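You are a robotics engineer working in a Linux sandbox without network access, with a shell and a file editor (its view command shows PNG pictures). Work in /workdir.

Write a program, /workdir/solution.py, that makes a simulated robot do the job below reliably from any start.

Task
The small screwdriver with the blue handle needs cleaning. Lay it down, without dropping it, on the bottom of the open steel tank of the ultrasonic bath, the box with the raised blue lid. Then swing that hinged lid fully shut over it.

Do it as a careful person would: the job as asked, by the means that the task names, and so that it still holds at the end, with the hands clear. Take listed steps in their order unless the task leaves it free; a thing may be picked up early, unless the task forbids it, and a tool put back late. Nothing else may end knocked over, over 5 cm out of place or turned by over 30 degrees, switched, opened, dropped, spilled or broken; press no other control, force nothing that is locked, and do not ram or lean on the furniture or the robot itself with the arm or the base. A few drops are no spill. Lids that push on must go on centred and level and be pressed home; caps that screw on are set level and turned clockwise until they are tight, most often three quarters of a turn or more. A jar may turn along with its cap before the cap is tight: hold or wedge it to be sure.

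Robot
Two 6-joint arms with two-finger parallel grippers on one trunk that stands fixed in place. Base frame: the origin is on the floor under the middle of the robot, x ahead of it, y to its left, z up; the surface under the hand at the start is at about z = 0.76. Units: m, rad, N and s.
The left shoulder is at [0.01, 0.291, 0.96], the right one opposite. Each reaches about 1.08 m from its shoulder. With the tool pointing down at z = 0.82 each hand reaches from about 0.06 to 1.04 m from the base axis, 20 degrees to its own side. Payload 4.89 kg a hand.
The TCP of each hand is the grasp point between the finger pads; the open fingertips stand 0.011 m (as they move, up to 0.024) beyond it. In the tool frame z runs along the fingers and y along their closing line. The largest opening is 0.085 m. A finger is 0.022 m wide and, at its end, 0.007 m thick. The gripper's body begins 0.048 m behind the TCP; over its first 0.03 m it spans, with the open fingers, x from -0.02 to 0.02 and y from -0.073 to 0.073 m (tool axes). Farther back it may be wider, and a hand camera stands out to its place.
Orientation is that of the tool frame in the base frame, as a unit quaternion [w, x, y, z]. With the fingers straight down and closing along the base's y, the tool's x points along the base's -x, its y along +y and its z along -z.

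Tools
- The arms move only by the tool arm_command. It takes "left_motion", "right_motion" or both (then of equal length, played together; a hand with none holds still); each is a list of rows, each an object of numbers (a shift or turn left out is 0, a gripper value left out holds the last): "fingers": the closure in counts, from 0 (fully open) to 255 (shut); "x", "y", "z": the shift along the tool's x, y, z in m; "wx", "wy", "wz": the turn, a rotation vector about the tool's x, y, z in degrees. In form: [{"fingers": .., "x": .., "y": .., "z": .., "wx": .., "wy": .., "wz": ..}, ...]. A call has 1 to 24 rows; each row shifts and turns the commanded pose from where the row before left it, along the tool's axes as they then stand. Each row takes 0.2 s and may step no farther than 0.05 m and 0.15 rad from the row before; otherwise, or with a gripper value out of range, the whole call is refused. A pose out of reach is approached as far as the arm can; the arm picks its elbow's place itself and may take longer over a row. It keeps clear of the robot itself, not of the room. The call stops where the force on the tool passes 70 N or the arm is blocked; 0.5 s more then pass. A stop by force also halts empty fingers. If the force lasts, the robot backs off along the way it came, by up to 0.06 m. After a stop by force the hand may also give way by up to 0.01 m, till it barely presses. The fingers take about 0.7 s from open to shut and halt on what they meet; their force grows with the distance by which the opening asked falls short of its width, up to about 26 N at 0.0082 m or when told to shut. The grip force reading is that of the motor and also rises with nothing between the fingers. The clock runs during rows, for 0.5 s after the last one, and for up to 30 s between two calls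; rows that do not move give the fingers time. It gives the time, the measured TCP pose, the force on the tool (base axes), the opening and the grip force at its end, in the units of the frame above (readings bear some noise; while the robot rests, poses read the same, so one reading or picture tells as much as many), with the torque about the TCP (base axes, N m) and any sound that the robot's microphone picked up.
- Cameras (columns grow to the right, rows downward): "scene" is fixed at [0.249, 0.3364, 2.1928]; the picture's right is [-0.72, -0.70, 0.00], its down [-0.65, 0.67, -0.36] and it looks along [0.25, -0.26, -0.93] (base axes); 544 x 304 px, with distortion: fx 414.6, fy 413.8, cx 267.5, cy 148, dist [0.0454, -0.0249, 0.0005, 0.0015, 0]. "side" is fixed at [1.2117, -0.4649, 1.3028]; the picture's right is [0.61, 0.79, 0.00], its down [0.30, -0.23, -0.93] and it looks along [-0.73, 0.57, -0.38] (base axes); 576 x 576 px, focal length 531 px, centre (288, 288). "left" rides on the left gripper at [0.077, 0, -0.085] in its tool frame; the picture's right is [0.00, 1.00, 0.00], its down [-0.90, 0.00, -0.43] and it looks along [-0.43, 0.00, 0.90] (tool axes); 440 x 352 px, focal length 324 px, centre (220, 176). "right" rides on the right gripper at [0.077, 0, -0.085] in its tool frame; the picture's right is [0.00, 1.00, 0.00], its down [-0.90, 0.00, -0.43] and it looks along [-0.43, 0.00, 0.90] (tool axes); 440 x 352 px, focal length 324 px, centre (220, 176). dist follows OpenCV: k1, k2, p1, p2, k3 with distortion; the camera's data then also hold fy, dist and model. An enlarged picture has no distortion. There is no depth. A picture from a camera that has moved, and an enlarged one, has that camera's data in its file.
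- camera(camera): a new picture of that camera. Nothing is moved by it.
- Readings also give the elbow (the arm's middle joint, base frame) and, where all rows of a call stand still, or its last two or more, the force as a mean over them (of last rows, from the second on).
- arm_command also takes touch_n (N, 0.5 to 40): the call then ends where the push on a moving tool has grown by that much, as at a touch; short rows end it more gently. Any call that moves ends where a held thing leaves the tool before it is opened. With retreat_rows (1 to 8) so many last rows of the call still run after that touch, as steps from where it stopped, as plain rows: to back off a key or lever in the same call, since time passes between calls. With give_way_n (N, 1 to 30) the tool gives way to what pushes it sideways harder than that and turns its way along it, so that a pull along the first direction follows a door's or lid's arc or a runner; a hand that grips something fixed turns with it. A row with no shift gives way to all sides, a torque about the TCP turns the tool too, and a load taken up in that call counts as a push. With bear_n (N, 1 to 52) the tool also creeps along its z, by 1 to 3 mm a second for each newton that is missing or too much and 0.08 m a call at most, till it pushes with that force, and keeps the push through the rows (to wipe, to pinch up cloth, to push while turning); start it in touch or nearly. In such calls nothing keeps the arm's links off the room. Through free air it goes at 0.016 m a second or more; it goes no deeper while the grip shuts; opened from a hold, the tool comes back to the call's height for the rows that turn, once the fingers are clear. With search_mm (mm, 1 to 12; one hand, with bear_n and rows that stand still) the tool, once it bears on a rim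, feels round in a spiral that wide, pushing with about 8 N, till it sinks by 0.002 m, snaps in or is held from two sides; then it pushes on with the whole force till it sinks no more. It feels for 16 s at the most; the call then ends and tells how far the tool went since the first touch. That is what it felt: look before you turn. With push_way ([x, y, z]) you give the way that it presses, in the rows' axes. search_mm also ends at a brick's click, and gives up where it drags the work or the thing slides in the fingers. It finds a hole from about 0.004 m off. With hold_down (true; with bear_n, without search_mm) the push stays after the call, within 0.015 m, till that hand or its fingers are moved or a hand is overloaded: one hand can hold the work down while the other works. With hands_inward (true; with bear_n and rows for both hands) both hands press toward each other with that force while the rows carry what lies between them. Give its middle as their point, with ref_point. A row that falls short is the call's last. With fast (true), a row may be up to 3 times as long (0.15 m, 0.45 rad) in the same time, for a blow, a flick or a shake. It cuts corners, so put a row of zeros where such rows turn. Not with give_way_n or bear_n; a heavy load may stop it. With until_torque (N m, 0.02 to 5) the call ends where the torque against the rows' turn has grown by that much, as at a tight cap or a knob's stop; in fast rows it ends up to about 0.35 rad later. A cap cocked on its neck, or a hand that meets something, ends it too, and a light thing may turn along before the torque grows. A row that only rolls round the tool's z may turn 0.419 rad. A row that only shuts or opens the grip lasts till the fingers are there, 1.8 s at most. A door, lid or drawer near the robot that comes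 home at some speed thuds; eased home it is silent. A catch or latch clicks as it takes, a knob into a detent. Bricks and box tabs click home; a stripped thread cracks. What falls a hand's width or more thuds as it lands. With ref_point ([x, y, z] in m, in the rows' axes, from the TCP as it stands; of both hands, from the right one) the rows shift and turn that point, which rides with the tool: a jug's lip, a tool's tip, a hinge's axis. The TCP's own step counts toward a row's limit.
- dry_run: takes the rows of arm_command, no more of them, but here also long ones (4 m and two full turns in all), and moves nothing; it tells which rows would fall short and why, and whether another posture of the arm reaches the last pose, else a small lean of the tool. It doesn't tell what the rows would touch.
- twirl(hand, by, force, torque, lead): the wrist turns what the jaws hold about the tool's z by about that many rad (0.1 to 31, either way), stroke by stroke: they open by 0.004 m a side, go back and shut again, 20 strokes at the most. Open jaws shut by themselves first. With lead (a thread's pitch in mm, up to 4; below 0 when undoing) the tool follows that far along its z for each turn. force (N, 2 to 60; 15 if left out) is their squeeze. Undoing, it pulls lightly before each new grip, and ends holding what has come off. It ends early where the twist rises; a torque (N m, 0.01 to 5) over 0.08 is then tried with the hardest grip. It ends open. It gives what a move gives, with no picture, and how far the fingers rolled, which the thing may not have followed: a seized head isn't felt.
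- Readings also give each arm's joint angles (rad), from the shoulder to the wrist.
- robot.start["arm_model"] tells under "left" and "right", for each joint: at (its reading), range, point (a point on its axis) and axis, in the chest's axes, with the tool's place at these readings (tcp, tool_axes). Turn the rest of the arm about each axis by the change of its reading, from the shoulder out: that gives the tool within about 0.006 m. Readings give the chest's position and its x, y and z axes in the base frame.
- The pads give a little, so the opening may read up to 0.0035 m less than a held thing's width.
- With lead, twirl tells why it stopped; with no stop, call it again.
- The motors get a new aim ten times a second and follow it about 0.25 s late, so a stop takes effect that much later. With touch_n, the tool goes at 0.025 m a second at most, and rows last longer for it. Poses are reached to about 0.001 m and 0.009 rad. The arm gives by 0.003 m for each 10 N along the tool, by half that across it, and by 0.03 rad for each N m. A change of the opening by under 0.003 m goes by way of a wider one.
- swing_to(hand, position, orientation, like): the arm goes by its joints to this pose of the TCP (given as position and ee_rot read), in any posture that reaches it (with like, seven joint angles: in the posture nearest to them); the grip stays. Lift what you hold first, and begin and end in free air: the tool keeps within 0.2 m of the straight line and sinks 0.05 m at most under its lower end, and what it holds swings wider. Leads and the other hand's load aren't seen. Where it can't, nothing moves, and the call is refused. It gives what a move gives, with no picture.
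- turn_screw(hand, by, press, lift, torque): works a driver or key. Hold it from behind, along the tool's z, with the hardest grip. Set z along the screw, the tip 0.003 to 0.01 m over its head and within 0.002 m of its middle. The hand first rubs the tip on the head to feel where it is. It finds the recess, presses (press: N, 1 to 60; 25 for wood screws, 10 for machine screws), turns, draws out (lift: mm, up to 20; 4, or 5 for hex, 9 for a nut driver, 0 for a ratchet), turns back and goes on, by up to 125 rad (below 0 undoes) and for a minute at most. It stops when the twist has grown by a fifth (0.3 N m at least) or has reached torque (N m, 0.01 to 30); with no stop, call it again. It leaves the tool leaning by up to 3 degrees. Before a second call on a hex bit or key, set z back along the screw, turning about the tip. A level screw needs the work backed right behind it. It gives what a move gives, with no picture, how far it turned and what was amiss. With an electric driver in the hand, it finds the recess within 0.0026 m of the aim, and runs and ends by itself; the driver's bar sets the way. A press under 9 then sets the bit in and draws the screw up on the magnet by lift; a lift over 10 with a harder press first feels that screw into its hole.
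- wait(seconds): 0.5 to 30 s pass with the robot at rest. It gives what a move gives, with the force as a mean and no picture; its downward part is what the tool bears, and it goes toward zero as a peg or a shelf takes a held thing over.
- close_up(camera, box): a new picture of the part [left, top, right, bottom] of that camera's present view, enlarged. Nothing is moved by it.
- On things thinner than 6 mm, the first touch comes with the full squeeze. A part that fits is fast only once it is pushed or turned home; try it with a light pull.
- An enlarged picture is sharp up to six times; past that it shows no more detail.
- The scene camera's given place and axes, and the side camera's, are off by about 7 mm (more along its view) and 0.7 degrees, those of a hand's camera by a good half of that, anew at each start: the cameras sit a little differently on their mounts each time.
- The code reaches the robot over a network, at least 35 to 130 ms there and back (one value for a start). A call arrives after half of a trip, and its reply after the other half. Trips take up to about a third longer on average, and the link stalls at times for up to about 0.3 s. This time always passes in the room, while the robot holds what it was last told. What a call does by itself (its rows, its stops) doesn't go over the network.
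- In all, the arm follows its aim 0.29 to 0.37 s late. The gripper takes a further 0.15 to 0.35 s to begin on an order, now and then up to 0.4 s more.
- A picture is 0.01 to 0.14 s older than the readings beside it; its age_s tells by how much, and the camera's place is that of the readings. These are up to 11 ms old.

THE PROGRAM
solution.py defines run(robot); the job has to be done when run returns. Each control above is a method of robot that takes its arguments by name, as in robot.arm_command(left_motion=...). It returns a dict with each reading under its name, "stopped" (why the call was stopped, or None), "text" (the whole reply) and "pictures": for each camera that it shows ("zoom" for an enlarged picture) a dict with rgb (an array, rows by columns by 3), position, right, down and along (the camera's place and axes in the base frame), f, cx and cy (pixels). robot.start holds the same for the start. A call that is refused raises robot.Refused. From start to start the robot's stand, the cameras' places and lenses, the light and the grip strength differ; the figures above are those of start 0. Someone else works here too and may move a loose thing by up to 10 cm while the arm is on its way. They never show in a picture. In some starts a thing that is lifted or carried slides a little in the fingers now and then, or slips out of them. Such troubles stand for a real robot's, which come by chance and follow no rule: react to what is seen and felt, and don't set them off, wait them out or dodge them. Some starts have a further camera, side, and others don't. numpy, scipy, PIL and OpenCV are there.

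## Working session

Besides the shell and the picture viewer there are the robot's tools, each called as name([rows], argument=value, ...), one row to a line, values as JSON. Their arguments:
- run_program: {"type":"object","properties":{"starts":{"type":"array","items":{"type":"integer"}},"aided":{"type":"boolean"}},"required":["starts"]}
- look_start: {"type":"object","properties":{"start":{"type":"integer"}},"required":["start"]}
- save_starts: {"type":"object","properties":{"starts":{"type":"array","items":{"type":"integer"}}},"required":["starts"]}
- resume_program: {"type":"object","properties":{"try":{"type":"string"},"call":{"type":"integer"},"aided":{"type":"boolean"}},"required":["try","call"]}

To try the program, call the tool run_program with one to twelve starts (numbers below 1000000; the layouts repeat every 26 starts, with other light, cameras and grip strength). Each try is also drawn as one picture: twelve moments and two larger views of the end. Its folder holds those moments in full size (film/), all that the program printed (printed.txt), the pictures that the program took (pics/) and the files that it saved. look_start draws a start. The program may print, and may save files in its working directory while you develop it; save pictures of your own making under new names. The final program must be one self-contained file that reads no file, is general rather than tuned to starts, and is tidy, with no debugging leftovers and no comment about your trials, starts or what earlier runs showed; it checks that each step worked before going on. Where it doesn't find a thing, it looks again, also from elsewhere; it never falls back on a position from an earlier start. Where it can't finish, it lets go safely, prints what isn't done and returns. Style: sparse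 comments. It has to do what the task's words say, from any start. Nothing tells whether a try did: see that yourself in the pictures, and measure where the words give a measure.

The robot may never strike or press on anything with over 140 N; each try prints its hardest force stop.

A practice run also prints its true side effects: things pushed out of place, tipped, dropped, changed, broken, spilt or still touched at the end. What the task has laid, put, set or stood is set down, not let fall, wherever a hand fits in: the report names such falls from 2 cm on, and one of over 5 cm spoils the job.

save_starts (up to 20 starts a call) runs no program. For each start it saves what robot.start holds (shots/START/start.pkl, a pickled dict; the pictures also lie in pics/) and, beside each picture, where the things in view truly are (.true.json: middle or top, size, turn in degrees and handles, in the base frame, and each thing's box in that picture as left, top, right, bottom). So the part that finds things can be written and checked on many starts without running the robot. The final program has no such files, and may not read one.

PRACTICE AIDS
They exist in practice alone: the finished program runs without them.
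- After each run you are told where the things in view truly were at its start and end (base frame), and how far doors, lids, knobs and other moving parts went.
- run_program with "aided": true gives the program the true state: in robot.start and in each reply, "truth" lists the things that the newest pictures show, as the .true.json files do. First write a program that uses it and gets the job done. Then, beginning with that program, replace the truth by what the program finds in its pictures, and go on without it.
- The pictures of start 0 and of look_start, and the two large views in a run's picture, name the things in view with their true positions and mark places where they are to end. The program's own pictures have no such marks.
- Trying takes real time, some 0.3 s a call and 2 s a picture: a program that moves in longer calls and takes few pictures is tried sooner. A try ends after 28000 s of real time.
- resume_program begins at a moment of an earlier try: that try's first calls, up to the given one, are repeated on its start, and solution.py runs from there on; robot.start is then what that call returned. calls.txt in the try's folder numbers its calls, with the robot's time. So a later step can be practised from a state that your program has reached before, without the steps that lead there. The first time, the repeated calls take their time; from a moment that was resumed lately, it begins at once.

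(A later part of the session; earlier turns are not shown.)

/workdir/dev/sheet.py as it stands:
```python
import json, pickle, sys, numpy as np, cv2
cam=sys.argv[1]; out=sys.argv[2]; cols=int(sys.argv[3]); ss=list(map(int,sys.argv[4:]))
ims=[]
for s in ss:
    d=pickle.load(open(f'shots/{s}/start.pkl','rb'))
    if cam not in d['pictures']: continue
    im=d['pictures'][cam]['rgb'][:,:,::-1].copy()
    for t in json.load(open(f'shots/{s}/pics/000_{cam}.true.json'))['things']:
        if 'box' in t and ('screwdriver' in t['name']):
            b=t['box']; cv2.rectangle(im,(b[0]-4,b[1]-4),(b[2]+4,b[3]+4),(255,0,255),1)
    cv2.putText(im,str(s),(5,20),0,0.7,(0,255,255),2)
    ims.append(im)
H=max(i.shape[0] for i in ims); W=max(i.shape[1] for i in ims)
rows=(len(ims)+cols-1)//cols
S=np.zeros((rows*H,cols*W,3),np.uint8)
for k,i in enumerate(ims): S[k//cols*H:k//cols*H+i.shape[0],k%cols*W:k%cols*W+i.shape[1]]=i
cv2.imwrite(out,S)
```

```bash
cd /workdir; python3 dev/sheet.py left dev/a.png 4 0 1 2 4 5 7 11 12; cat > dev/kin.py <<'E'
import numpy as np, pickle
d=pickle.load(open('shots/0/start.pkl','rb'))
m=d['arm_model']['left']
for k,v in m.items(): print(k,np.array(v))
E
python3 dev/kin.py
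```

```text
at [ 0.37228 -0.0075   0.       1.37131  1.3638   1.5708   0.37228]
range [[-2.96706  2.96706]
 [-1.65806  1.95477]
 [ 0.       0.     ]
 [ 0.03491  2.86234]
 [-1.15192  4.76475]
 [-2.96706  2.96706]
 [-3.05433  3.05433]]
point [[0.06   0.42   0.    ]
 [0.0098 0.2915 0.    ]
 [0.0098 0.2915 0.    ]
 [0.0545 0.4146 0.425 ]
 [0.4118 0.2751 0.5055]
 [0.3656 0.1568 0.5055]
 [0.4588 0.1204 0.4055]]
axis [[ 0.000e+00  0.000e+00 -1.000e+00]
 [ 3.638e-01  9.315e-01  0.000e+00]
 [ 0.000e+00  0.000e+00  0.000e+00]
 [ 3.638e-01  9.315e-01  0.000e+00]
 [-3.638e-01 -9.315e-01  0.000e+00]
 [ 9.315e-01 -3.638e-01  0.000e+00]
 [ 0.000e+00  1.000e-04  1.000e+00]]
slides [False False False False False False False]
tcp [0.4588 0.1204 0.2635]
tool_axes [[-1.e+00  0.e+00  0.e+00]
 [ 0.e+00  1.e+00 -1.e-04]
 [ 0.e+00 -1.e-04 -1.e+00]]
```

View /workdir/dev/a.png

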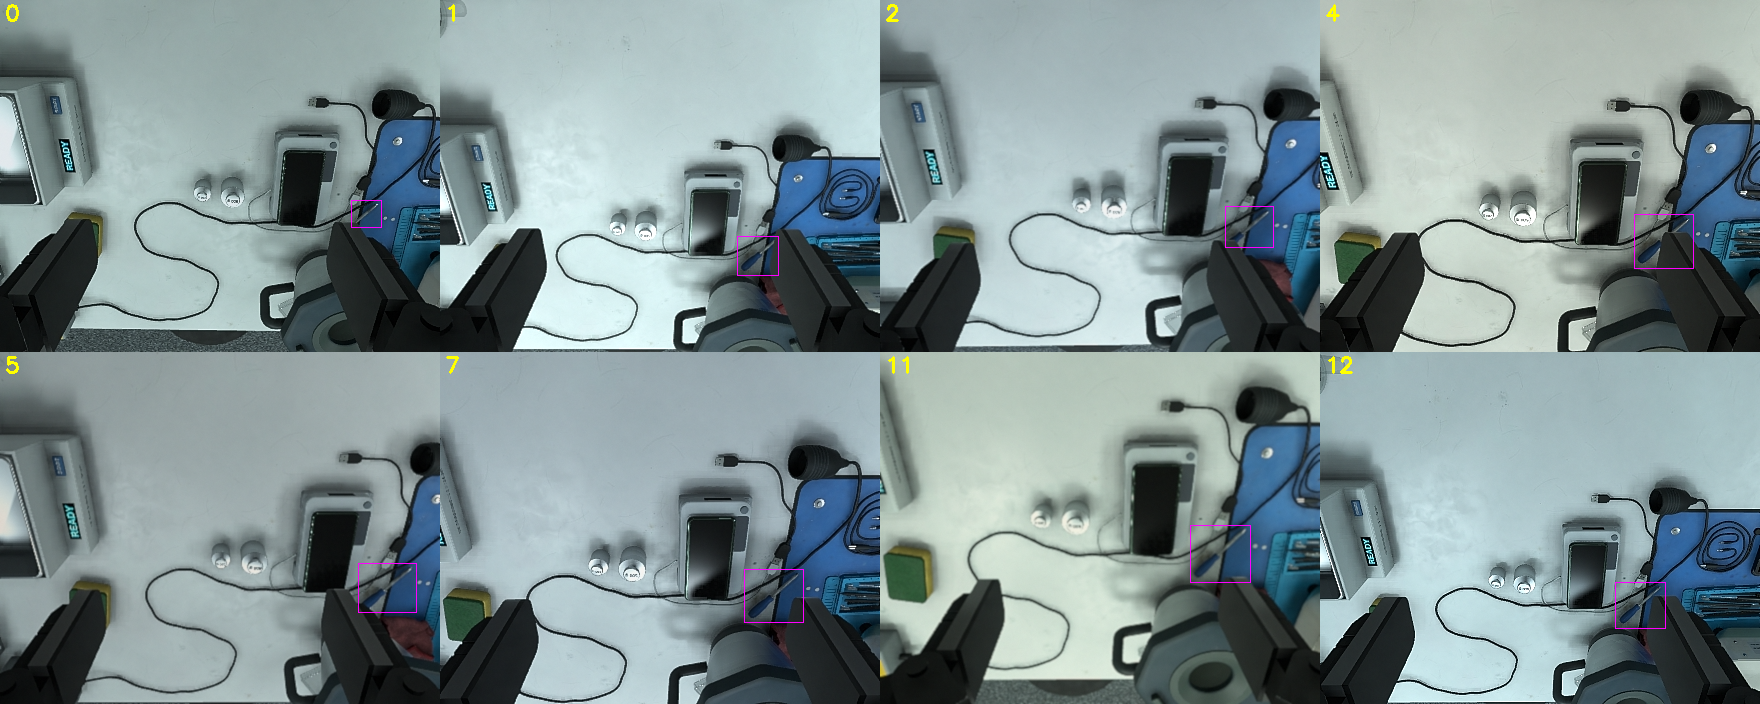

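```bash
cd /workdir; cat > dev/lib.py <<'E'
import math
import numpy as np
import cv2
from scipy.spatial.transform import Rotation as Rot

DOWN = np.array([[-1.0, 0, 0], [0, 1, 0], [0, 0, -1]])
UP = np.array([0.0, 0, 1])


def turn(axis, deg):
    axis = np.asarray(axis, float)
    return Rot.from_rotvec(axis / np.linalg.norm(axis) * math.radians(deg)).as_matrix()


class Arm:
    def __init__(self, robot, side, state):
        self.robot, self.side, self.state = robot, side, state

    def read(self, key):
        return self.state["last"][f"{self.side}_{key}"]

    @property
    def p(self):
        return np.array(self.read("position"), float)

    @property
    def R(self):
        w, x, y, z = self.read("ee_rot")
        return Rot.from_quat([x, y, z, w]).as_matrix()

    def send(self, rows, **kw):
        reply = self.robot.arm_command(**{f"{self.side}_motion": rows}, **kw)
        self.state["last"] = reply
        return reply

    def rows(self, poses, step=0.04, spin=0.13):
        rows, p0, R0 = [], self.p, self.R
        for p1, R1 in poses:
            w = Rot.from_matrix(R0.T @ R1).as_rotvec()
            n = max(1, math.ceil(np.linalg.norm(p1 - p0) / step), math.ceil(np.linalg.norm(w) / spin))
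            for i in range(n):
                d = (R0 @ Rot.from_rotvec(w * i / n).as_matrix()).T @ (p1 - p0) / n
                rows.append(dict(zip(("x", "y", "z", "wx", "wy", "wz"), map(float, [*d, *np.degrees(w / n)]))))
            p0, R0 = p1, R1
        return rows

    def go(self, p, R=None, step=0.04, **kw):
        rows = self.rows([(np.asarray(p, float), self.R if R is None else R)], step)
        for i in range(0, len(rows), 24):
            reply = self.send(rows[i:i + 24], **kw)
            if reply["stopped"]:
                break
        return reply
E
cat dev/lib.py > solution.py; cat >> solution.py <<'E'

import pickle
def run(robot):
    st = {"last": robot.start}
    L = Arm(robot, "left", st); R = Arm(robot, "right", st)
    T = {t["name"]: t for t in robot.start["truth"]}
    print(T.keys())
    c = np.array(T["stubby screwdriver"]["centre"])
    r = L.go([c[0]-0.1, c[1], 1.10], DOWN)
    print(r["text"]); print(r.keys(), r["pictures"].keys())
    r = robot.camera(camera="left"); print(r["text"]); print(r.keys(), r["pictures"].keys())
    r = robot.close_up(camera="left", box=[110, 88, 330, 264]); print(r["text"]); print({k:(v.shape if k=='rgb' else v) for k,v in r["pictures"]["zoom"].items()})
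    r = L.go([c[0]-0.06, c[1], 1.00], DOWN)
    r = robot.camera(camera="left")
    r = robot.close_up(camera="left", box=[0, 0, 440, 352]); print({k:(v.shape if k=='rgb' else v) for k,v in r["pictures"]["zoom"].items()})
    r = robot.close_up(camera="left", box=[140, 108, 300, 264])
    print(r["truth"])
    b = np.array(T["bath tank"]["top"])
    r = L.go([c[0]-0.15, c[1], 1.15], DOWN)
    r = R.go([b[0]-0.08, b[1]+0.01, 1.08], DOWN)
    r = robot.camera(camera="right")
    r = robot.close_up(camera="right", box=[100, 50, 340, 290])
    r = robot.close_up(camera="side", box=[40, 280, 280, 520])
    r = robot.close_up(camera="side", box=[400, 260, 576, 440])
    r = robot.close_up(camera="scene", box=[100, 140, 220, 260])
    print(r["truth"])
E
```

```text
(no output)
```

run_program(starts=[0], aided=true)

```text
start 0: the program ran to its end; ended at 8 s after 14 calls; force stops 0; side effects: none; picture: runs/003_start0/film.png
truly, at the start (base frame, m): stubby screwdriver middle [0.744, 0.389, 0.768], turned 142.0 degrees; bath tank top [0.56, -0.208, 0.814], turned -180.0 degrees; bath lid middle [0.56, -0.277, 0.941], turned to 100.0 degrees (shut 0.0, open 100.0); ultrasonic bath plug middle [0.33, -0.338, 0.84], turned -180.0 degrees; start button middle [0.505, -0.132, 0.813], slid to -0.0 (shut 0.0, open 0.002); ultrasonic bath middle [0.56, -0.192, 0.82], turned -180.0 degrees; measuring jug middle [0.29, -0.19, 0.832], turned 90.0 degrees; ultrasonic bath cord middle [0.389, -0.293, 0.771]
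truly, at the end (base frame, m): stubby screwdriver middle [0.744, 0.389, 0.768], turned 142.0 degrees; bath tank top [0.56, -0.208, 0.814], turned -180.0 degrees; bath lid middle [0.56, -0.277, 0.941], turned to 100.0 degrees (shut 0.0, open 100.0); start button middle [0.505, -0.132, 0.813], slid to -0.0 (shut 0.0, open 0.002); ultrasonic bath middle [0.56, -0.192, 0.82], turned -180.0 degrees; ultrasonic bath plug middle [0.33, -0.338, 0.84], turned -180.0 degrees; measuring jug middle [0.29, -0.19, 0.832], turned 90.0 degrees; ultrasonic bath cord middle [0.389, -0.293, 0.771]; jug lid middle [0.86, 0.341, 0.927], turned 98.0 degrees; charging button middle [0.571, 0.312, 0.794], slid to -0.0 (shut 0.0, open 0.002); phone middle [0.655, 0.265, 0.797], turned 90.0 degrees; test lead socket middle [0.506, 0.418, 0.78], turned -30.0 degrees; blister scrap middle [0.615, 0.42, 0.764], turned 90.0 degrees; usb socket middle [0.65, 0.393, 0.766], turned 90.0 degrees; usb extension lead middle [0.554, 0.368, 0.763]; charging power bank middle [0.641, 0.273, 0.776], turned 90.0 degrees
truly, parts that move: bath lid turns from 0 (shut) to 100 (open) degrees: 100 at the start, 100 to 100 on the way, 100 at the end; start button slides from 0 (shut) to 2 (open) mm: -0 at the start, -0 to -0 on the way, -0 at the end; charging button slides from 0 (shut) to 2 (open) mm: -0 at the start, -0 to -0 on the way, -0 at the end
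ubby screwdriver', 'centre': [0.744, 0.389, 0.768], 'size': [0.116, 0.018, 0.016], 'yaw': 142.0, 'tilt': 0, 'foot_top_z': [0.76, 0.776]}, {'name': 'bath tank', 'top': [0.56, -0.208, 0.814], 'size': [0.156, 0.096], 'yaw': -180.0}, {'name': 'bath lid', 'centre': [0.56, -0.277, 0.941], 'handles': [[0.56, -0.289, 1.008]], 'moves': 'turns', 'axis': [1.0, 0.0, 0.0], 'pivot': [0.56, -0.266, 0.882], 'now': 100.0, 'shut_open': [0.0, 100.0]}, {'name': 'start button', 'centre': [0.505, -0.132, 0.813], 'handles': [[0.505, -0.132, 0.815]], 'moves': 'slides', 'axis': [0.0, 0.0, -1.0], 'now': -0.0, 'shut_open': [0.0, 0.002]}, {'name': 'ultrasonic bath', 'centre': [0.56, -0.192, 0.82], 'size': [0.18, 0.153, 0.12], 'yaw': -180.0, 'tilt': 0, 'foot_top_z': [0.76, 0.88]}, {'name': 'ultrasonic bath plug', 'centre': [0.33, -0.338, 0.84], 'size': [0.036, 0.04, 0.043], 'yaw': -180.0, 'tilt': 90, 'foot_top_z': [0.82, 0.86]}, {'name': 'measuring jug', 'centre': [0.29, -0.19, 0.832], 'size': [0.173, 0.12, 0.145], 'yaw': 90.0, 'tilt': 0, 'foot_top_z': [0.76, 0.905], 'handles': [[0.29, -0.11, 0.84]]}, {'name': 'ultrasonic bath cord', 'centre': [0.389, -0.293, 0.771], 'corners': [[0.327, -0.32, 0.771], [0.333, -0.33, 0.797], [0.469, -0.24, 0.78], [0.469, -0.24, 0.78]], 'top_z': 0.81}, {'name': 'jug lid', 'centre': [0.86, 0.341, 0.927], 'size': [0.223, 0.223, 0.034], 'yaw': 98.0, 'tilt': 0, 'foot_top_z': [0.91, 0.944]}, {'name': 'charging button', 'centre': [0.571, 0.312, 0.794], 'handles': [[0.571, 0.312, 0.796]], 'moves': 'slides', 'axis': [0.0, 0.0, -1.0], 'now': -0.0, 'shut_open': [0.0, 0.002]}, {'name': 'phone', 'centre': [0.655, 0.265, 0.797], 'size': [0.072, 0.15, 0.008], 'yaw': 90.0, 'tilt': 0, 'foot_top_z': [0.793, 0.801]}, {'name': 'test lead socket', 'centre': [0.506, 0.418, 0.78], 'size':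 [0.047, 0.047, 0.08], 'yaw': -30.0, 'tilt': 102, 'foot_top_z': [0.742, 0.818]}, {'name': 'blister scrap', 'centre': [0.615, 0.42, 0.764], 'size': [0.024, 0.038, 0.004], 'yaw': 90.0, 'tilt': 0, 'foot_top_z': [0.762, 0.766]}, {'name': 'usb socket', 'centre': [0.65, 0.393, 0.766], 'size': [0.01, 0.018, 0.038], 'yaw': 90.0, 'tilt': 92, 'foot_top_z': [0.76, 0.773]}, {'name': 'usb extension lead', 'centre': [0.554, 0.368, 0.763], 'corners': [[0.509, 0.339, 0.762], [0.508, 0.303, 0.764], [0.632, 0.399, 0.767], [0.619, 0.403, 0.765]], 'top_z': 0.767}, {'name': 'charging power bank', 'centre': [0.641, 0.273, 0.776], 'size': [0.11, 0.165, 0.033], 'yaw': 90.0, 'tilt': 0, 'foot_top_z': [0.76, 0.793]}]
```

```bash
cd /workdir; ls runs runs/003_start0 runs/003_start0/pics; cat runs/003_start0/calls.txt; cut -c1-600 runs/003_start0/printed.txt | head -70
```

```text
runs:
003_start0

runs/003_start0:
calls.txt
film
film.png
pics
printed.txt
solution.py

runs/003_start0/pics:
000_left.json
000_left.png
000_right.json
000_right.png
000_scene.json
000_scene.png
000_side.json
000_side.png
002_left.json
002_left.png
003_zoom.json
003_zoom.png
005_left.json
005_left.png
006_zoom.json
006_zoom.png
007_zoom.json
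007_zoom.png
011_right.json
011_right.png
012_zoom.json
012_zoom.png
013_zoom.json
013_zoom.png
014_zoom.json
014_zoom.png
015_zoom.json
015_zoom.png
1 2.6 s arm_command
2 2.7 s camera
3 2.8 s close_up
4 4.4 s arm_command
5 4.5 s camera
6 4.6 s close_up
7 4.7 s close_up
8 6.4 s arm_command
9 7.8 s arm_command
10 7.9 s camera
11 8.1 s close_up
12 8.2 s close_up
13 8.3 s close_up
14 8.4 s close_up
dict_keys(['stubby screwdriver', 'bath tank', 'bath lid', 'ultrasonic bath plug', 'start button', 'ultrasonic bath', 'measuring jug', 'ultrasonic bath cord'])
t: 2.6
left_position: [0.6431, 0.3895, 1.1025]
left_ee_rot: [-0.001, 0.0, 1.0, -0.001]
left_ft_force: [1.3, -0.5, 0.8]
left_moment: [0.03, 0.03, -0.05]
left_opening: 0.0853
left_grip_force: 0.1
left_joint angles: [-0.18, 0.185, 0.0, 1.471, 1.653, 1.569, -0.18]
left_elbow: [0.1382, 0.4259, 1.377]
right_position: [0.4932, -0.2665, 1.1482]
right_ee_rot: [0.0, 0.0, 1.0, 0.0]
right_ft_force: [-0.6, 0.3, -0.4]
right_moment: [0.03, 0.01, 0.0]
right_opening: 0.0853
right_grip_force: 0.1
right_joint angles: [0.045, -0.124, 0.0, 1.672, 1.55, 1.571, 0.045]
right_elbow: [0.0043, -0.4151, 1.3843]
left joints allow a turn about the tool's z of: [2.793, -3.142]
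chest position: [0.0, 0.0, 0.96]
chest axes: [[1.0, 0.0, 0.0], [0.0, 1.0, 0.0], [0.0, 0.0, 1.0]]
dict_keys(['stopped', 'text', 't', 'left_position', 'left_ee_rot', 'left_ft_force', 'left_moment', 'left_opening', 'left_grip_force', 'left_joint angles', 'left_elbow', 'right_position', 'right_ee_rot', 'right_ft_force', 'right_moment', 'right_opening', 'right_grip_force', 'right_joint angles', 'right_elbow', "left joints allow a turn about the tool's z of", 'chest position', 'chest axes', 'truth', 'pictures']) dict_keys([])
taken
dict_keys(['stopped', 'text', 'taken', 'truth', 'pictures']) dict_keys(['left'])
2.00 times; it has an f, cx and cy of its own
{'position': array([0.5665, 0.3895, 1.1869]), 'right': array([ 6.e-04,  1.e+00, -9.e-04]), 'down': array([ 9.022e-01, -2.000e-04,  4.312e-01]), 'along': array([ 0.4312, -0.001 , -0.9022]), 'f': 647.9, 'cx': 220.0, 'cy': 176.0, 'age_s': 0.051, 'rgb': (352, 440, 3)}
{'position': array([0.6089, 0.3925, 1.0812]), 'right': array([ 8.e-04,  1.e+00, -6.e-04]), 'down': array([ 9.024e-01, -5.000e-04,  4.308e-01]), 'along': array([ 4.308e-01, -9.000e-04, -9.024e-01]), 'f': 323.9, 'cx': 220.0, 'cy': 176.0, 'age_s': 0.054, 'rgb': (352, 440, 3)}
[{'name': 'stubby screwdriver', 'centre': [0.744, 0.389, 0.768], 'size': [0.116, 0.018, 0.016], 'yaw': 142.0, 'tilt': 0, 'foot_top_z': [0.76, 0.776]}, {'name': 'bath tank', 'top': [0.56, -0.208, 0.814], 'size': [0.156, 0.096], 'yaw': -180.0}, {'name': 'bath lid', 'centre': [0.56, -0.277, 0.941], 'handles': [[0.56, -0.289, 1.008]], 'moves': 'turns', 'axis': [1.0, 0.0, 0.0], 'pivot': [0.56, -0.266, 0.882], 'now': 100.0, 'shut_open': [0.0, 100.0]}, {'name': 'jug lid', 'centre': [0.86, 0.341, 0.927], 'size': [0.223, 0.223, 0.034], 'yaw': 98.0, 'tilt': 0, 'foot_top_z': [0.91, 0.944]}, {'name': 'usb
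[{'name': 'stubby screwdriver', 'centre': [0.744, 0.389, 0.768], 'size': [0.116, 0.018, 0.016], 'yaw': 142.0, 'tilt': 0, 'foot_top_z': [0.76, 0.776]}, {'name': 'bath tank', 'top': [0.56, -0.208, 0.814], 'size': [0.156, 0.096], 'yaw': -180.0}, {'name': 'bath lid', 'centre': [0.56, -0.277, 0.941], 'handles': [[0.56, -0.289, 1.008]], 'moves': 'turns', 'axis': [1.0, 0.0, 0.0], 'pivot': [0.56, -0.266, 0.882], 'now': 100.0, 'shut_open': [0.0, 100.0]}, {'name': 'start button', 'centre': [0.505, -0.132, 0.813], 'handles': [[0.505, -0.132, 0.815]], 'moves': 'slides', 'axis': [0.0, 0.0, -1.0], 'now': -0
```

```bash
cd /workdir; cat > dev/mont.py <<'E'
import sys, cv2, numpy as np
out=sys.argv[1]; cols=int(sys.argv[2]); sc=float(sys.argv[3]); fs=sys.argv[4:]
ims=[]
for f in fs:
    im=cv2.imread(f)
    im=cv2.resize(im,None,fx=sc,fy=sc,interpolation=cv2.INTER_CUBIC if sc>1 else cv2.INTER_AREA)
    p=f.split('/'); lab=(p[1][:12]+' ' if len(p)>2 else '')+p[-1][:-4]
    cv2.putText(im,lab,(4,14),0,0.45,(0,255,255),1)
    ims.append(im)
H=max(i.shape[0] for i in ims); W=max(i.shape[1] for i in ims)
rows=(len(ims)+cols-1)//cols
S=np.zeros((rows*H,cols*W,3),np.uint8)
for k,i in enumerate(ims): S[k//cols*H:k//cols*H+i.shape[0],k%cols*W:k%cols*W+i.shape[1]]=i
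cv2.imwrite(out,S)
E
P=runs/003_start0/pics; python3 dev/mont.py dev/a.png 2 1.8 $P/002_left.png $P/003_zoom.png $P/005_left.png $P/007_zoom.png;  python3 dev/mont.py dev/b.png 3 1.1 $P/011_right.png $P/012_zoom.png $P/013_zoom.png $P/014_zoom.png $P/015_zoom.png; cat $P/007_zoom.json
```

```text
{"position": [0.6089, 0.3925, 1.0813], "right": [0.0008, 1.0, -0.0006], "down": [0.9022, -0.0005, 0.4312], "along": [0.4312, -0.0009, -0.9022], "f": 730.9, "cx": 220.0, "cy": 153.4, "age_s": 0.054}
```

View /workdir/dev/a.png

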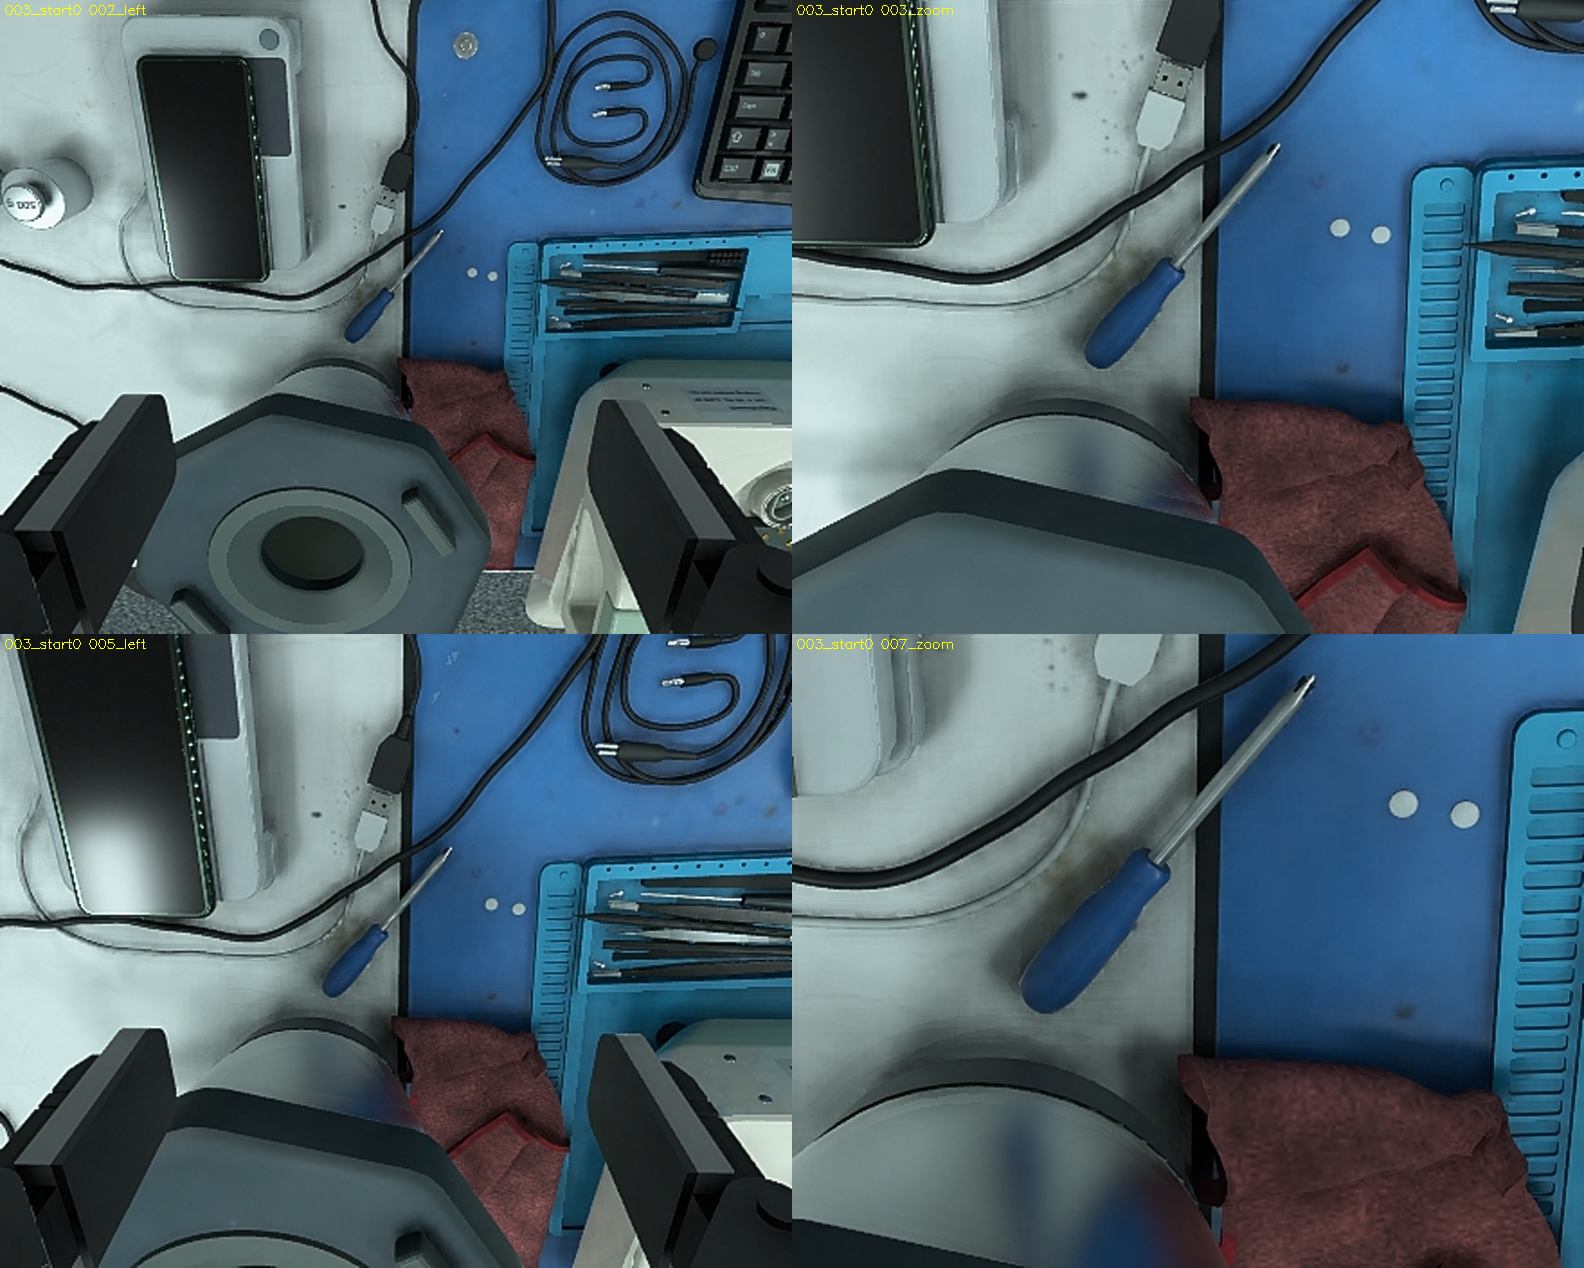

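View /workdir/dev/b.png

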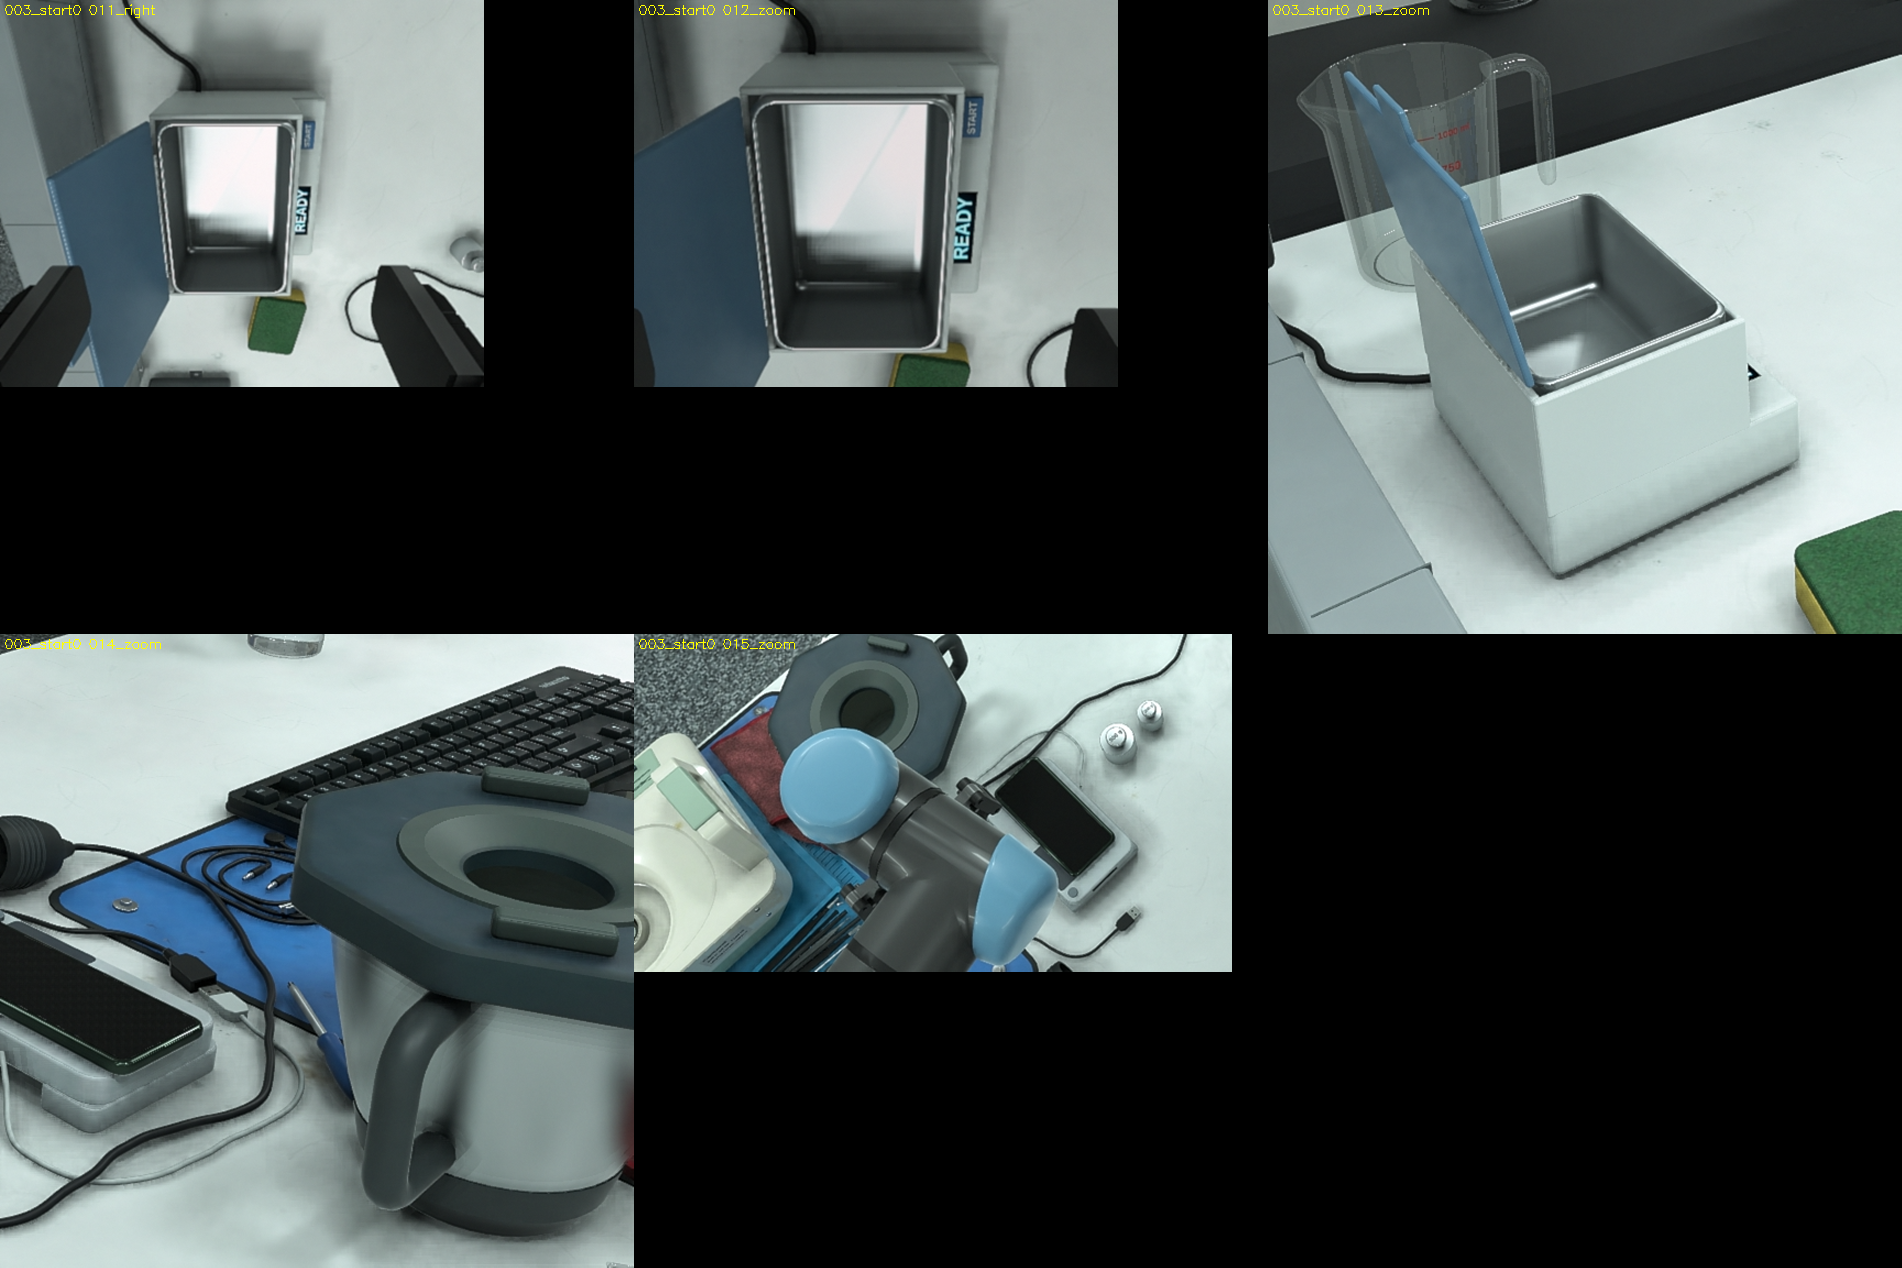

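```bash
cd /workdir; cat dev/lib.py > solution.py; cat >> solution.py <<'E'

def proj(pic, P):
    d = np.asarray(P) - pic["position"]
    z = d @ pic["along"]
    return pic["cx"] + pic["f"] * (d @ pic["right"]) / z, pic["cy"] + pic["f"] * (d @ pic["down"]) / z

def run(robot):
    st = {"last": robot.start}
    L = Arm(robot, "left", st); R = Arm(robot, "right", st)
    T = {t["name"]: t for t in robot.start["truth"]}
    side = robot.start["pictures"]["side"]
    b = np.array(T["bath tank"]["top"])
    L.go([0.45, 0.4, 1.2], DOWN)
    P = np.array([0.66, -0.1, 1.22])
    v = P - side["position"]
    yaw = math.degrees(math.atan2(v[1], v[0])) - 180
    print("yaw", yaw)
    for a, f in ((0, 0), (0, 200), (90, 200)):
        R.go(P, turn(UP, yaw + a) @ DOWN)
        R.send([{"fingers": f}]); R.send([{}] * 3)
        print(R.p, R.read("opening"), R.read("ee_rot"))
        u, w = proj(side, P + [0, 0, 0.08])
        robot.close_up(camera="side", box=[int(u - 110), max(0,int(w - 110)), int(u + 110), max(0,int(w - 110)) + 220])
    for f in (0, 40, 80, 120, 140, 160, 180, 190, 200, 210, 220, 230, 255, 200):
        r = R.send([{"fingers": f}])
        print("f", f, R.read("opening"), R.read("grip_force"), r["t"])
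    R.go([b[0], b[1] + 0.02, 1.1], DOWN)
    R.send([{"fingers": 190}]); print(R.read("opening"))
    for a, dy in ((0, 0.004), (0, 0.008), (0, 0.0), (30, 0.0), (30, 0.006), (30, -0.004), (90, 0)):
        Rm = turn(UP, -a) @ DOWN
        R.go([b[0], b[1] + 0.015, 1.05], Rm)
        R.go([b[0], b[1] + 0.012, 0.91], Rm)
        R.go([b[0], b[1] + dy, 0.89], Rm)
        r = R.go([b[0], b[1] + dy, 0.83], Rm, step=0.003, touch_n=3)
        t = {t["name"]: t for t in r["truth"]}
        print(a, dy, "->", (R.p - b).round(4), R.read("ft_force"), R.read("moment"), r["stopped"], t["bath lid"]["now"], t["bath tank"]["top"])
        if (a, dy) in ((0, 0.0), (30, 0.0)):
            u, w = proj(side, b + [0, 0, 0.1])
            robot.close_up(camera="side", box=[int(u - 110), int(w - 110), int(u + 110), int(w + 110)])
        R.go([b[0], b[1] + dy, 0.89], Rm)
        R.go([b[0], b[1] + 0.012, 0.91], Rm)
        R.go([b[0], b[1] + 0.015, 1.05], Rm)
    piv = np.array(T["bath lid"]["pivot"])
    R.send([{"fingers": 255}])
    def at(deg, r, n):
        a = math.radians(deg)
        return piv + r * np.array([0, math.cos(a), math.sin(a)]) + n * np.array([0, -math.sin(a), math.cos(a)])
    R.go([b[0], piv[1] - 0.045, 1.08], DOWN)
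    R.go(at(100, 0.115, 0.02) + [0, 0, 0.022], DOWN)
    for deg in (95, 90, 85, 80, 70, 60, 50, 40, 30, 20, 10):
        r = R.go(at(deg, 0.11, 0.009) + [0, 0, 0.022], DOWN, step=0.005)
        r2 = robot.camera(camera="scene") if deg in (80, 50) else r
        t = {t["name"]: t for t in r2["truth"]}
        print(deg, t["bath lid"]["now"], R.read("ft_force"), r["stopped"], [l for l in r["text"].split("\n") if "sound" in l or "hear" in l])
E
```

```text
(no output)
```

run_program(starts=[0], aided=true)

```text
start 0: the program ran to its end; ended at 145 s after 96 calls; force stops 0; side effects: none; picture: runs/004_start0/film.png
truly, at the start (base frame, m): stubby screwdriver middle [0.744, 0.389, 0.768], turned 142.0 degrees; bath tank top [0.56, -0.208, 0.814], turned -180.0 degrees; bath lid middle [0.56, -0.277, 0.941], turned to 100.0 degrees (shut 0.0, open 100.0); ultrasonic bath plug middle [0.33, -0.338, 0.84], turned -180.0 degrees; start button middle [0.505, -0.132, 0.813], slid to -0.0 (shut 0.0, open 0.002); ultrasonic bath middle [0.56, -0.192, 0.82], turned -180.0 degrees; measuring jug middle [0.29, -0.19, 0.832], turned 90.0 degrees; ultrasonic bath cord middle [0.389, -0.293, 0.771]
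truly, at the end (base frame, m): stubby screwdriver middle [0.744, 0.389, 0.768], turned 142.0 degrees; bath tank top [0.56, -0.208, 0.814], turned -180.0 degrees; bath lid middle [0.56, -0.205, 0.883], turned to -0.0 degrees (shut 0.0, open 100.0); start button middle [0.505, -0.132, 0.813], slid to -0.0 (shut 0.0, open 0.002); ultrasonic bath middle [0.56, -0.192, 0.82], turned -180.0 degrees; sponge middle [0.78, -0.15, 0.776]; ultrasonic bath cord middle [0.389, -0.293, 0.771]; measuring jug middle [0.29, -0.19, 0.832], turned 90.0 degrees; ultrasonic bath plug middle [0.33, -0.338, 0.84], turned -180.0 degrees; test weight middle [0.67, 0.09, 0.781], turned -90.0 degrees; test weight middle [0.67, 0.145, 0.787], turned -90.0 degrees; test lead middle [0.804, 0.144, 0.764]; test lead socket middle [0.506, 0.418, 0.78], turned -30.0 degrees; charging button middle [0.571, 0.312, 0.794], slid to -0.0 (shut 0.0, open 0.002); isolator switch middle [0.97, -0.255, 0.829], turned to -45.0 degrees (shut -45.0, open 45.0)
truly, parts that move: bath lid turns from 0 (shut) to 100 (open) degrees: 100 at the start, -0 to 100 on the way, -0 at the end; start button slides from 0 (shut) to 2 (open) mm: -0 at the start, -0 to -0 on the way, -0 at the end; charging button slides from 0 (shut) to 2 (open) mm: -0 at the start, -0 to -0 on the way, -0 at the end; isolator switch turns from -45 (shut) to 45 (open) degrees: -45 at the start, -45 to -45 on the way, -45 at the end
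0 20.3
f 80 0.0585 0.0 21.7
f 120 0.0453 0.1 23.0
f 140 0.0385 0.1 24.4
f 160 0.0326 0.0 25.8
f 180 0.0251 0.1 27.1
f 190 0.0213 0.1 28.8
f 200 0.018 0.1 30.4
f 210 0.015 0.1 32.0
f 220 0.0112 0.1 33.6
f 230 0.008 0.1 35.6
f 255 0.0 19.9 37.0
f 200 0.018 0.1 38.3
0.022
0 0.004 -> [-0.0011  0.0045  0.0346] [0.0, -0.9, 0.0] [0.01, 0.03, 0.01] stopped in row 17 (right hand): the force on the tool changed by as much as was asked; the commanded pose now lies on the row's line, as far along as the tool got 100.0 [0.56, -0.208, 0.814]
0 0.008 -> [-0.0012  0.0072  0.0396] [0.1, -0.4, 0.3] [0.04, -0.04, 0.02] stopped in row 15 (right hand): the force on the tool changed by as much as was asked; the commanded pose now lies on the row's line, as far along as the tool got 100.0 [0.56, -0.208, 0.814]
0 0.0 -> [0.001  0.0005 0.0415] [0.3, -0.4, 0.7] [0.02, 0.06, -0.01] stopped in row 15 (right hand): the force on the tool changed by as much as was asked; the commanded pose now lies on the row's line, as far along as the tool got 100.0 [0.56, -0.208, 0.814]
30 0.0 -> [-0.0003 -0.0002  0.032 ] [0.4, 1.1, -0.1] [-0.06, 0.02, -0.04] stopped in row 18 (right hand): the force on the tool changed by as much as was asked; the commanded pose now lies on the row's line, as far along as the tool got 100.0 [0.56, -0.208, 0.814]
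30 0.006 -> [0.0013 0.0058 0.0356] [-0.8, -0.7, -0.1] [0.03, -0.01, -0.02] stopped in row 17 (right hand): the force on the tool changed by as much as was asked; the commanded pose now lies on the row's line, as far along as the tool got 100.0 [0.56, -0.208, 0.814]
30 -0.004 -> [ 0.0002 -0.0042  0.0531] [0.0, -0.1, 0.4] [-0.04, 0.02, -0.01] stopped in row 10 (right hand): the force on the tool changed by as much as was asked; the commanded pose now lies on the row's line, as far along as the tool got 100.0 [0.56, -0.208, 0.814]
90 0 -> [0.0006 0.0004 0.024 ] [0.3, 0.2, 1.4] [0.02, -0.04, 0.01] stopped in row 21 (right hand): the force on the tool changed by as much as was asked; the commanded pose now lies on the row's line, as far along as the tool got 100.0 [0.56, -0.208, 0.814]
95 91.6 [-0.2, -0.5, 0.3] None []
90 86.7 [-0.5, 0.0, -0.4] None []
85 82.5 [-0.7, -0.3, -0.2] None []
80 77.7 [0.3, 0.5, 0.0] None []
70 68.6 [0.6, 0.7, -0.6] None []
60 54.8 [-0.4, 0.6, -0.4] None []
50 -0.0 [0.8, -0.1, 0.3] None ['heard: thud']
40 -0.0 [-0.1, -0.1, -0.5] None []
30 -0.0 [-0.3, 0.2, -0.2] None []
20 -0.0 [-0.2, -0.1, 0.8] None []
10 -0.0 [-0.1, 0.3, 0.5] None []
```

```bash
cd /workdir; P=runs/004_start0/pics; ls $P | grep png; head -12 runs/004_start0/printed.txt; python3 dev/mont.py dev/a.png 3 1.1 $P/*zoom.png; cat $P/*zoom.json
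```

```text
000_left.png
000_right.png
000_scene.png
000_side.png
006_zoom.png
011_zoom.png
016_zoom.png
060_zoom.png
070_zoom.png
110_scene.png
114_scene.png
yaw -33.481056217066
[ 0.6615 -0.1005  1.2191] 0.0853 [0.002, 0.287, 0.958, 0.0]
[ 0.6593 -0.0997  1.22  ] 0.0189 [-0.002, 0.287, 0.958, 0.002]
[ 0.6591 -0.099   1.2218] 0.0189 [0.0, -0.471, 0.882, -0.001]
f 0 0.0853 0.0 19.0
f 40 0.0723 0.0 20.3
f 80 0.0585 0.0 21.7
f 120 0.0453 0.1 23.0
f 140 0.0385 0.1 24.4
f 160 0.0326 0.0 25.8
f 180 0.0251 0.1 27.1
f 190 0.0213 0.1 28.8
{"position": [1.2117, -0.4649, 1.3028], "right": [0.6131, 0.79, 0.0], "down": [0.2975, -0.2309, -0.9264], "along": [-0.7318, 0.568, -0.3766], "f": 1390.7, "cx": 403.2, "cy": 754.0, "age_s": 0.087}{"position": [1.2117, -0.4649, 1.3028], "right": [0.6131, 0.79, 0.0], "down": [0.2975, -0.2309, -0.9264], "along": [-0.7318, 0.568, -0.3766], "f": 1390.7, "cx": 403.2, "cy": 754.0, "age_s": 0.088}{"position": [1.2117, -0.4649, 1.3028], "right": [0.6131, 0.79, 0.0], "down": [0.2975, -0.2309, -0.9264], "along": [-0.7318, 0.568, -0.3766], "f": 1390.7, "cx": 403.2, "cy": 754.0, "age_s": 0.097}{"position": [1.2117, -0.4649, 1.3028], "right": [0.6131, 0.79, 0.0], "down": [0.2975, -0.2309, -0.9264], "along": [-0.7318, 0.568, -0.3766], "f": 1390.7, "cx": 644.1, "cy": 96.9, "age_s": 0.088}{"position": [1.2117, -0.4649, 1.3028], "right": [0.6131, 0.79, 0.0], "down": [0.2975, -0.2309, -0.9264], "along": [-0.7318, 0.568, -0.3766], "f": 1390.7, "cx": 644.1, "cy": 96.9, "age_s": 0.064}
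```

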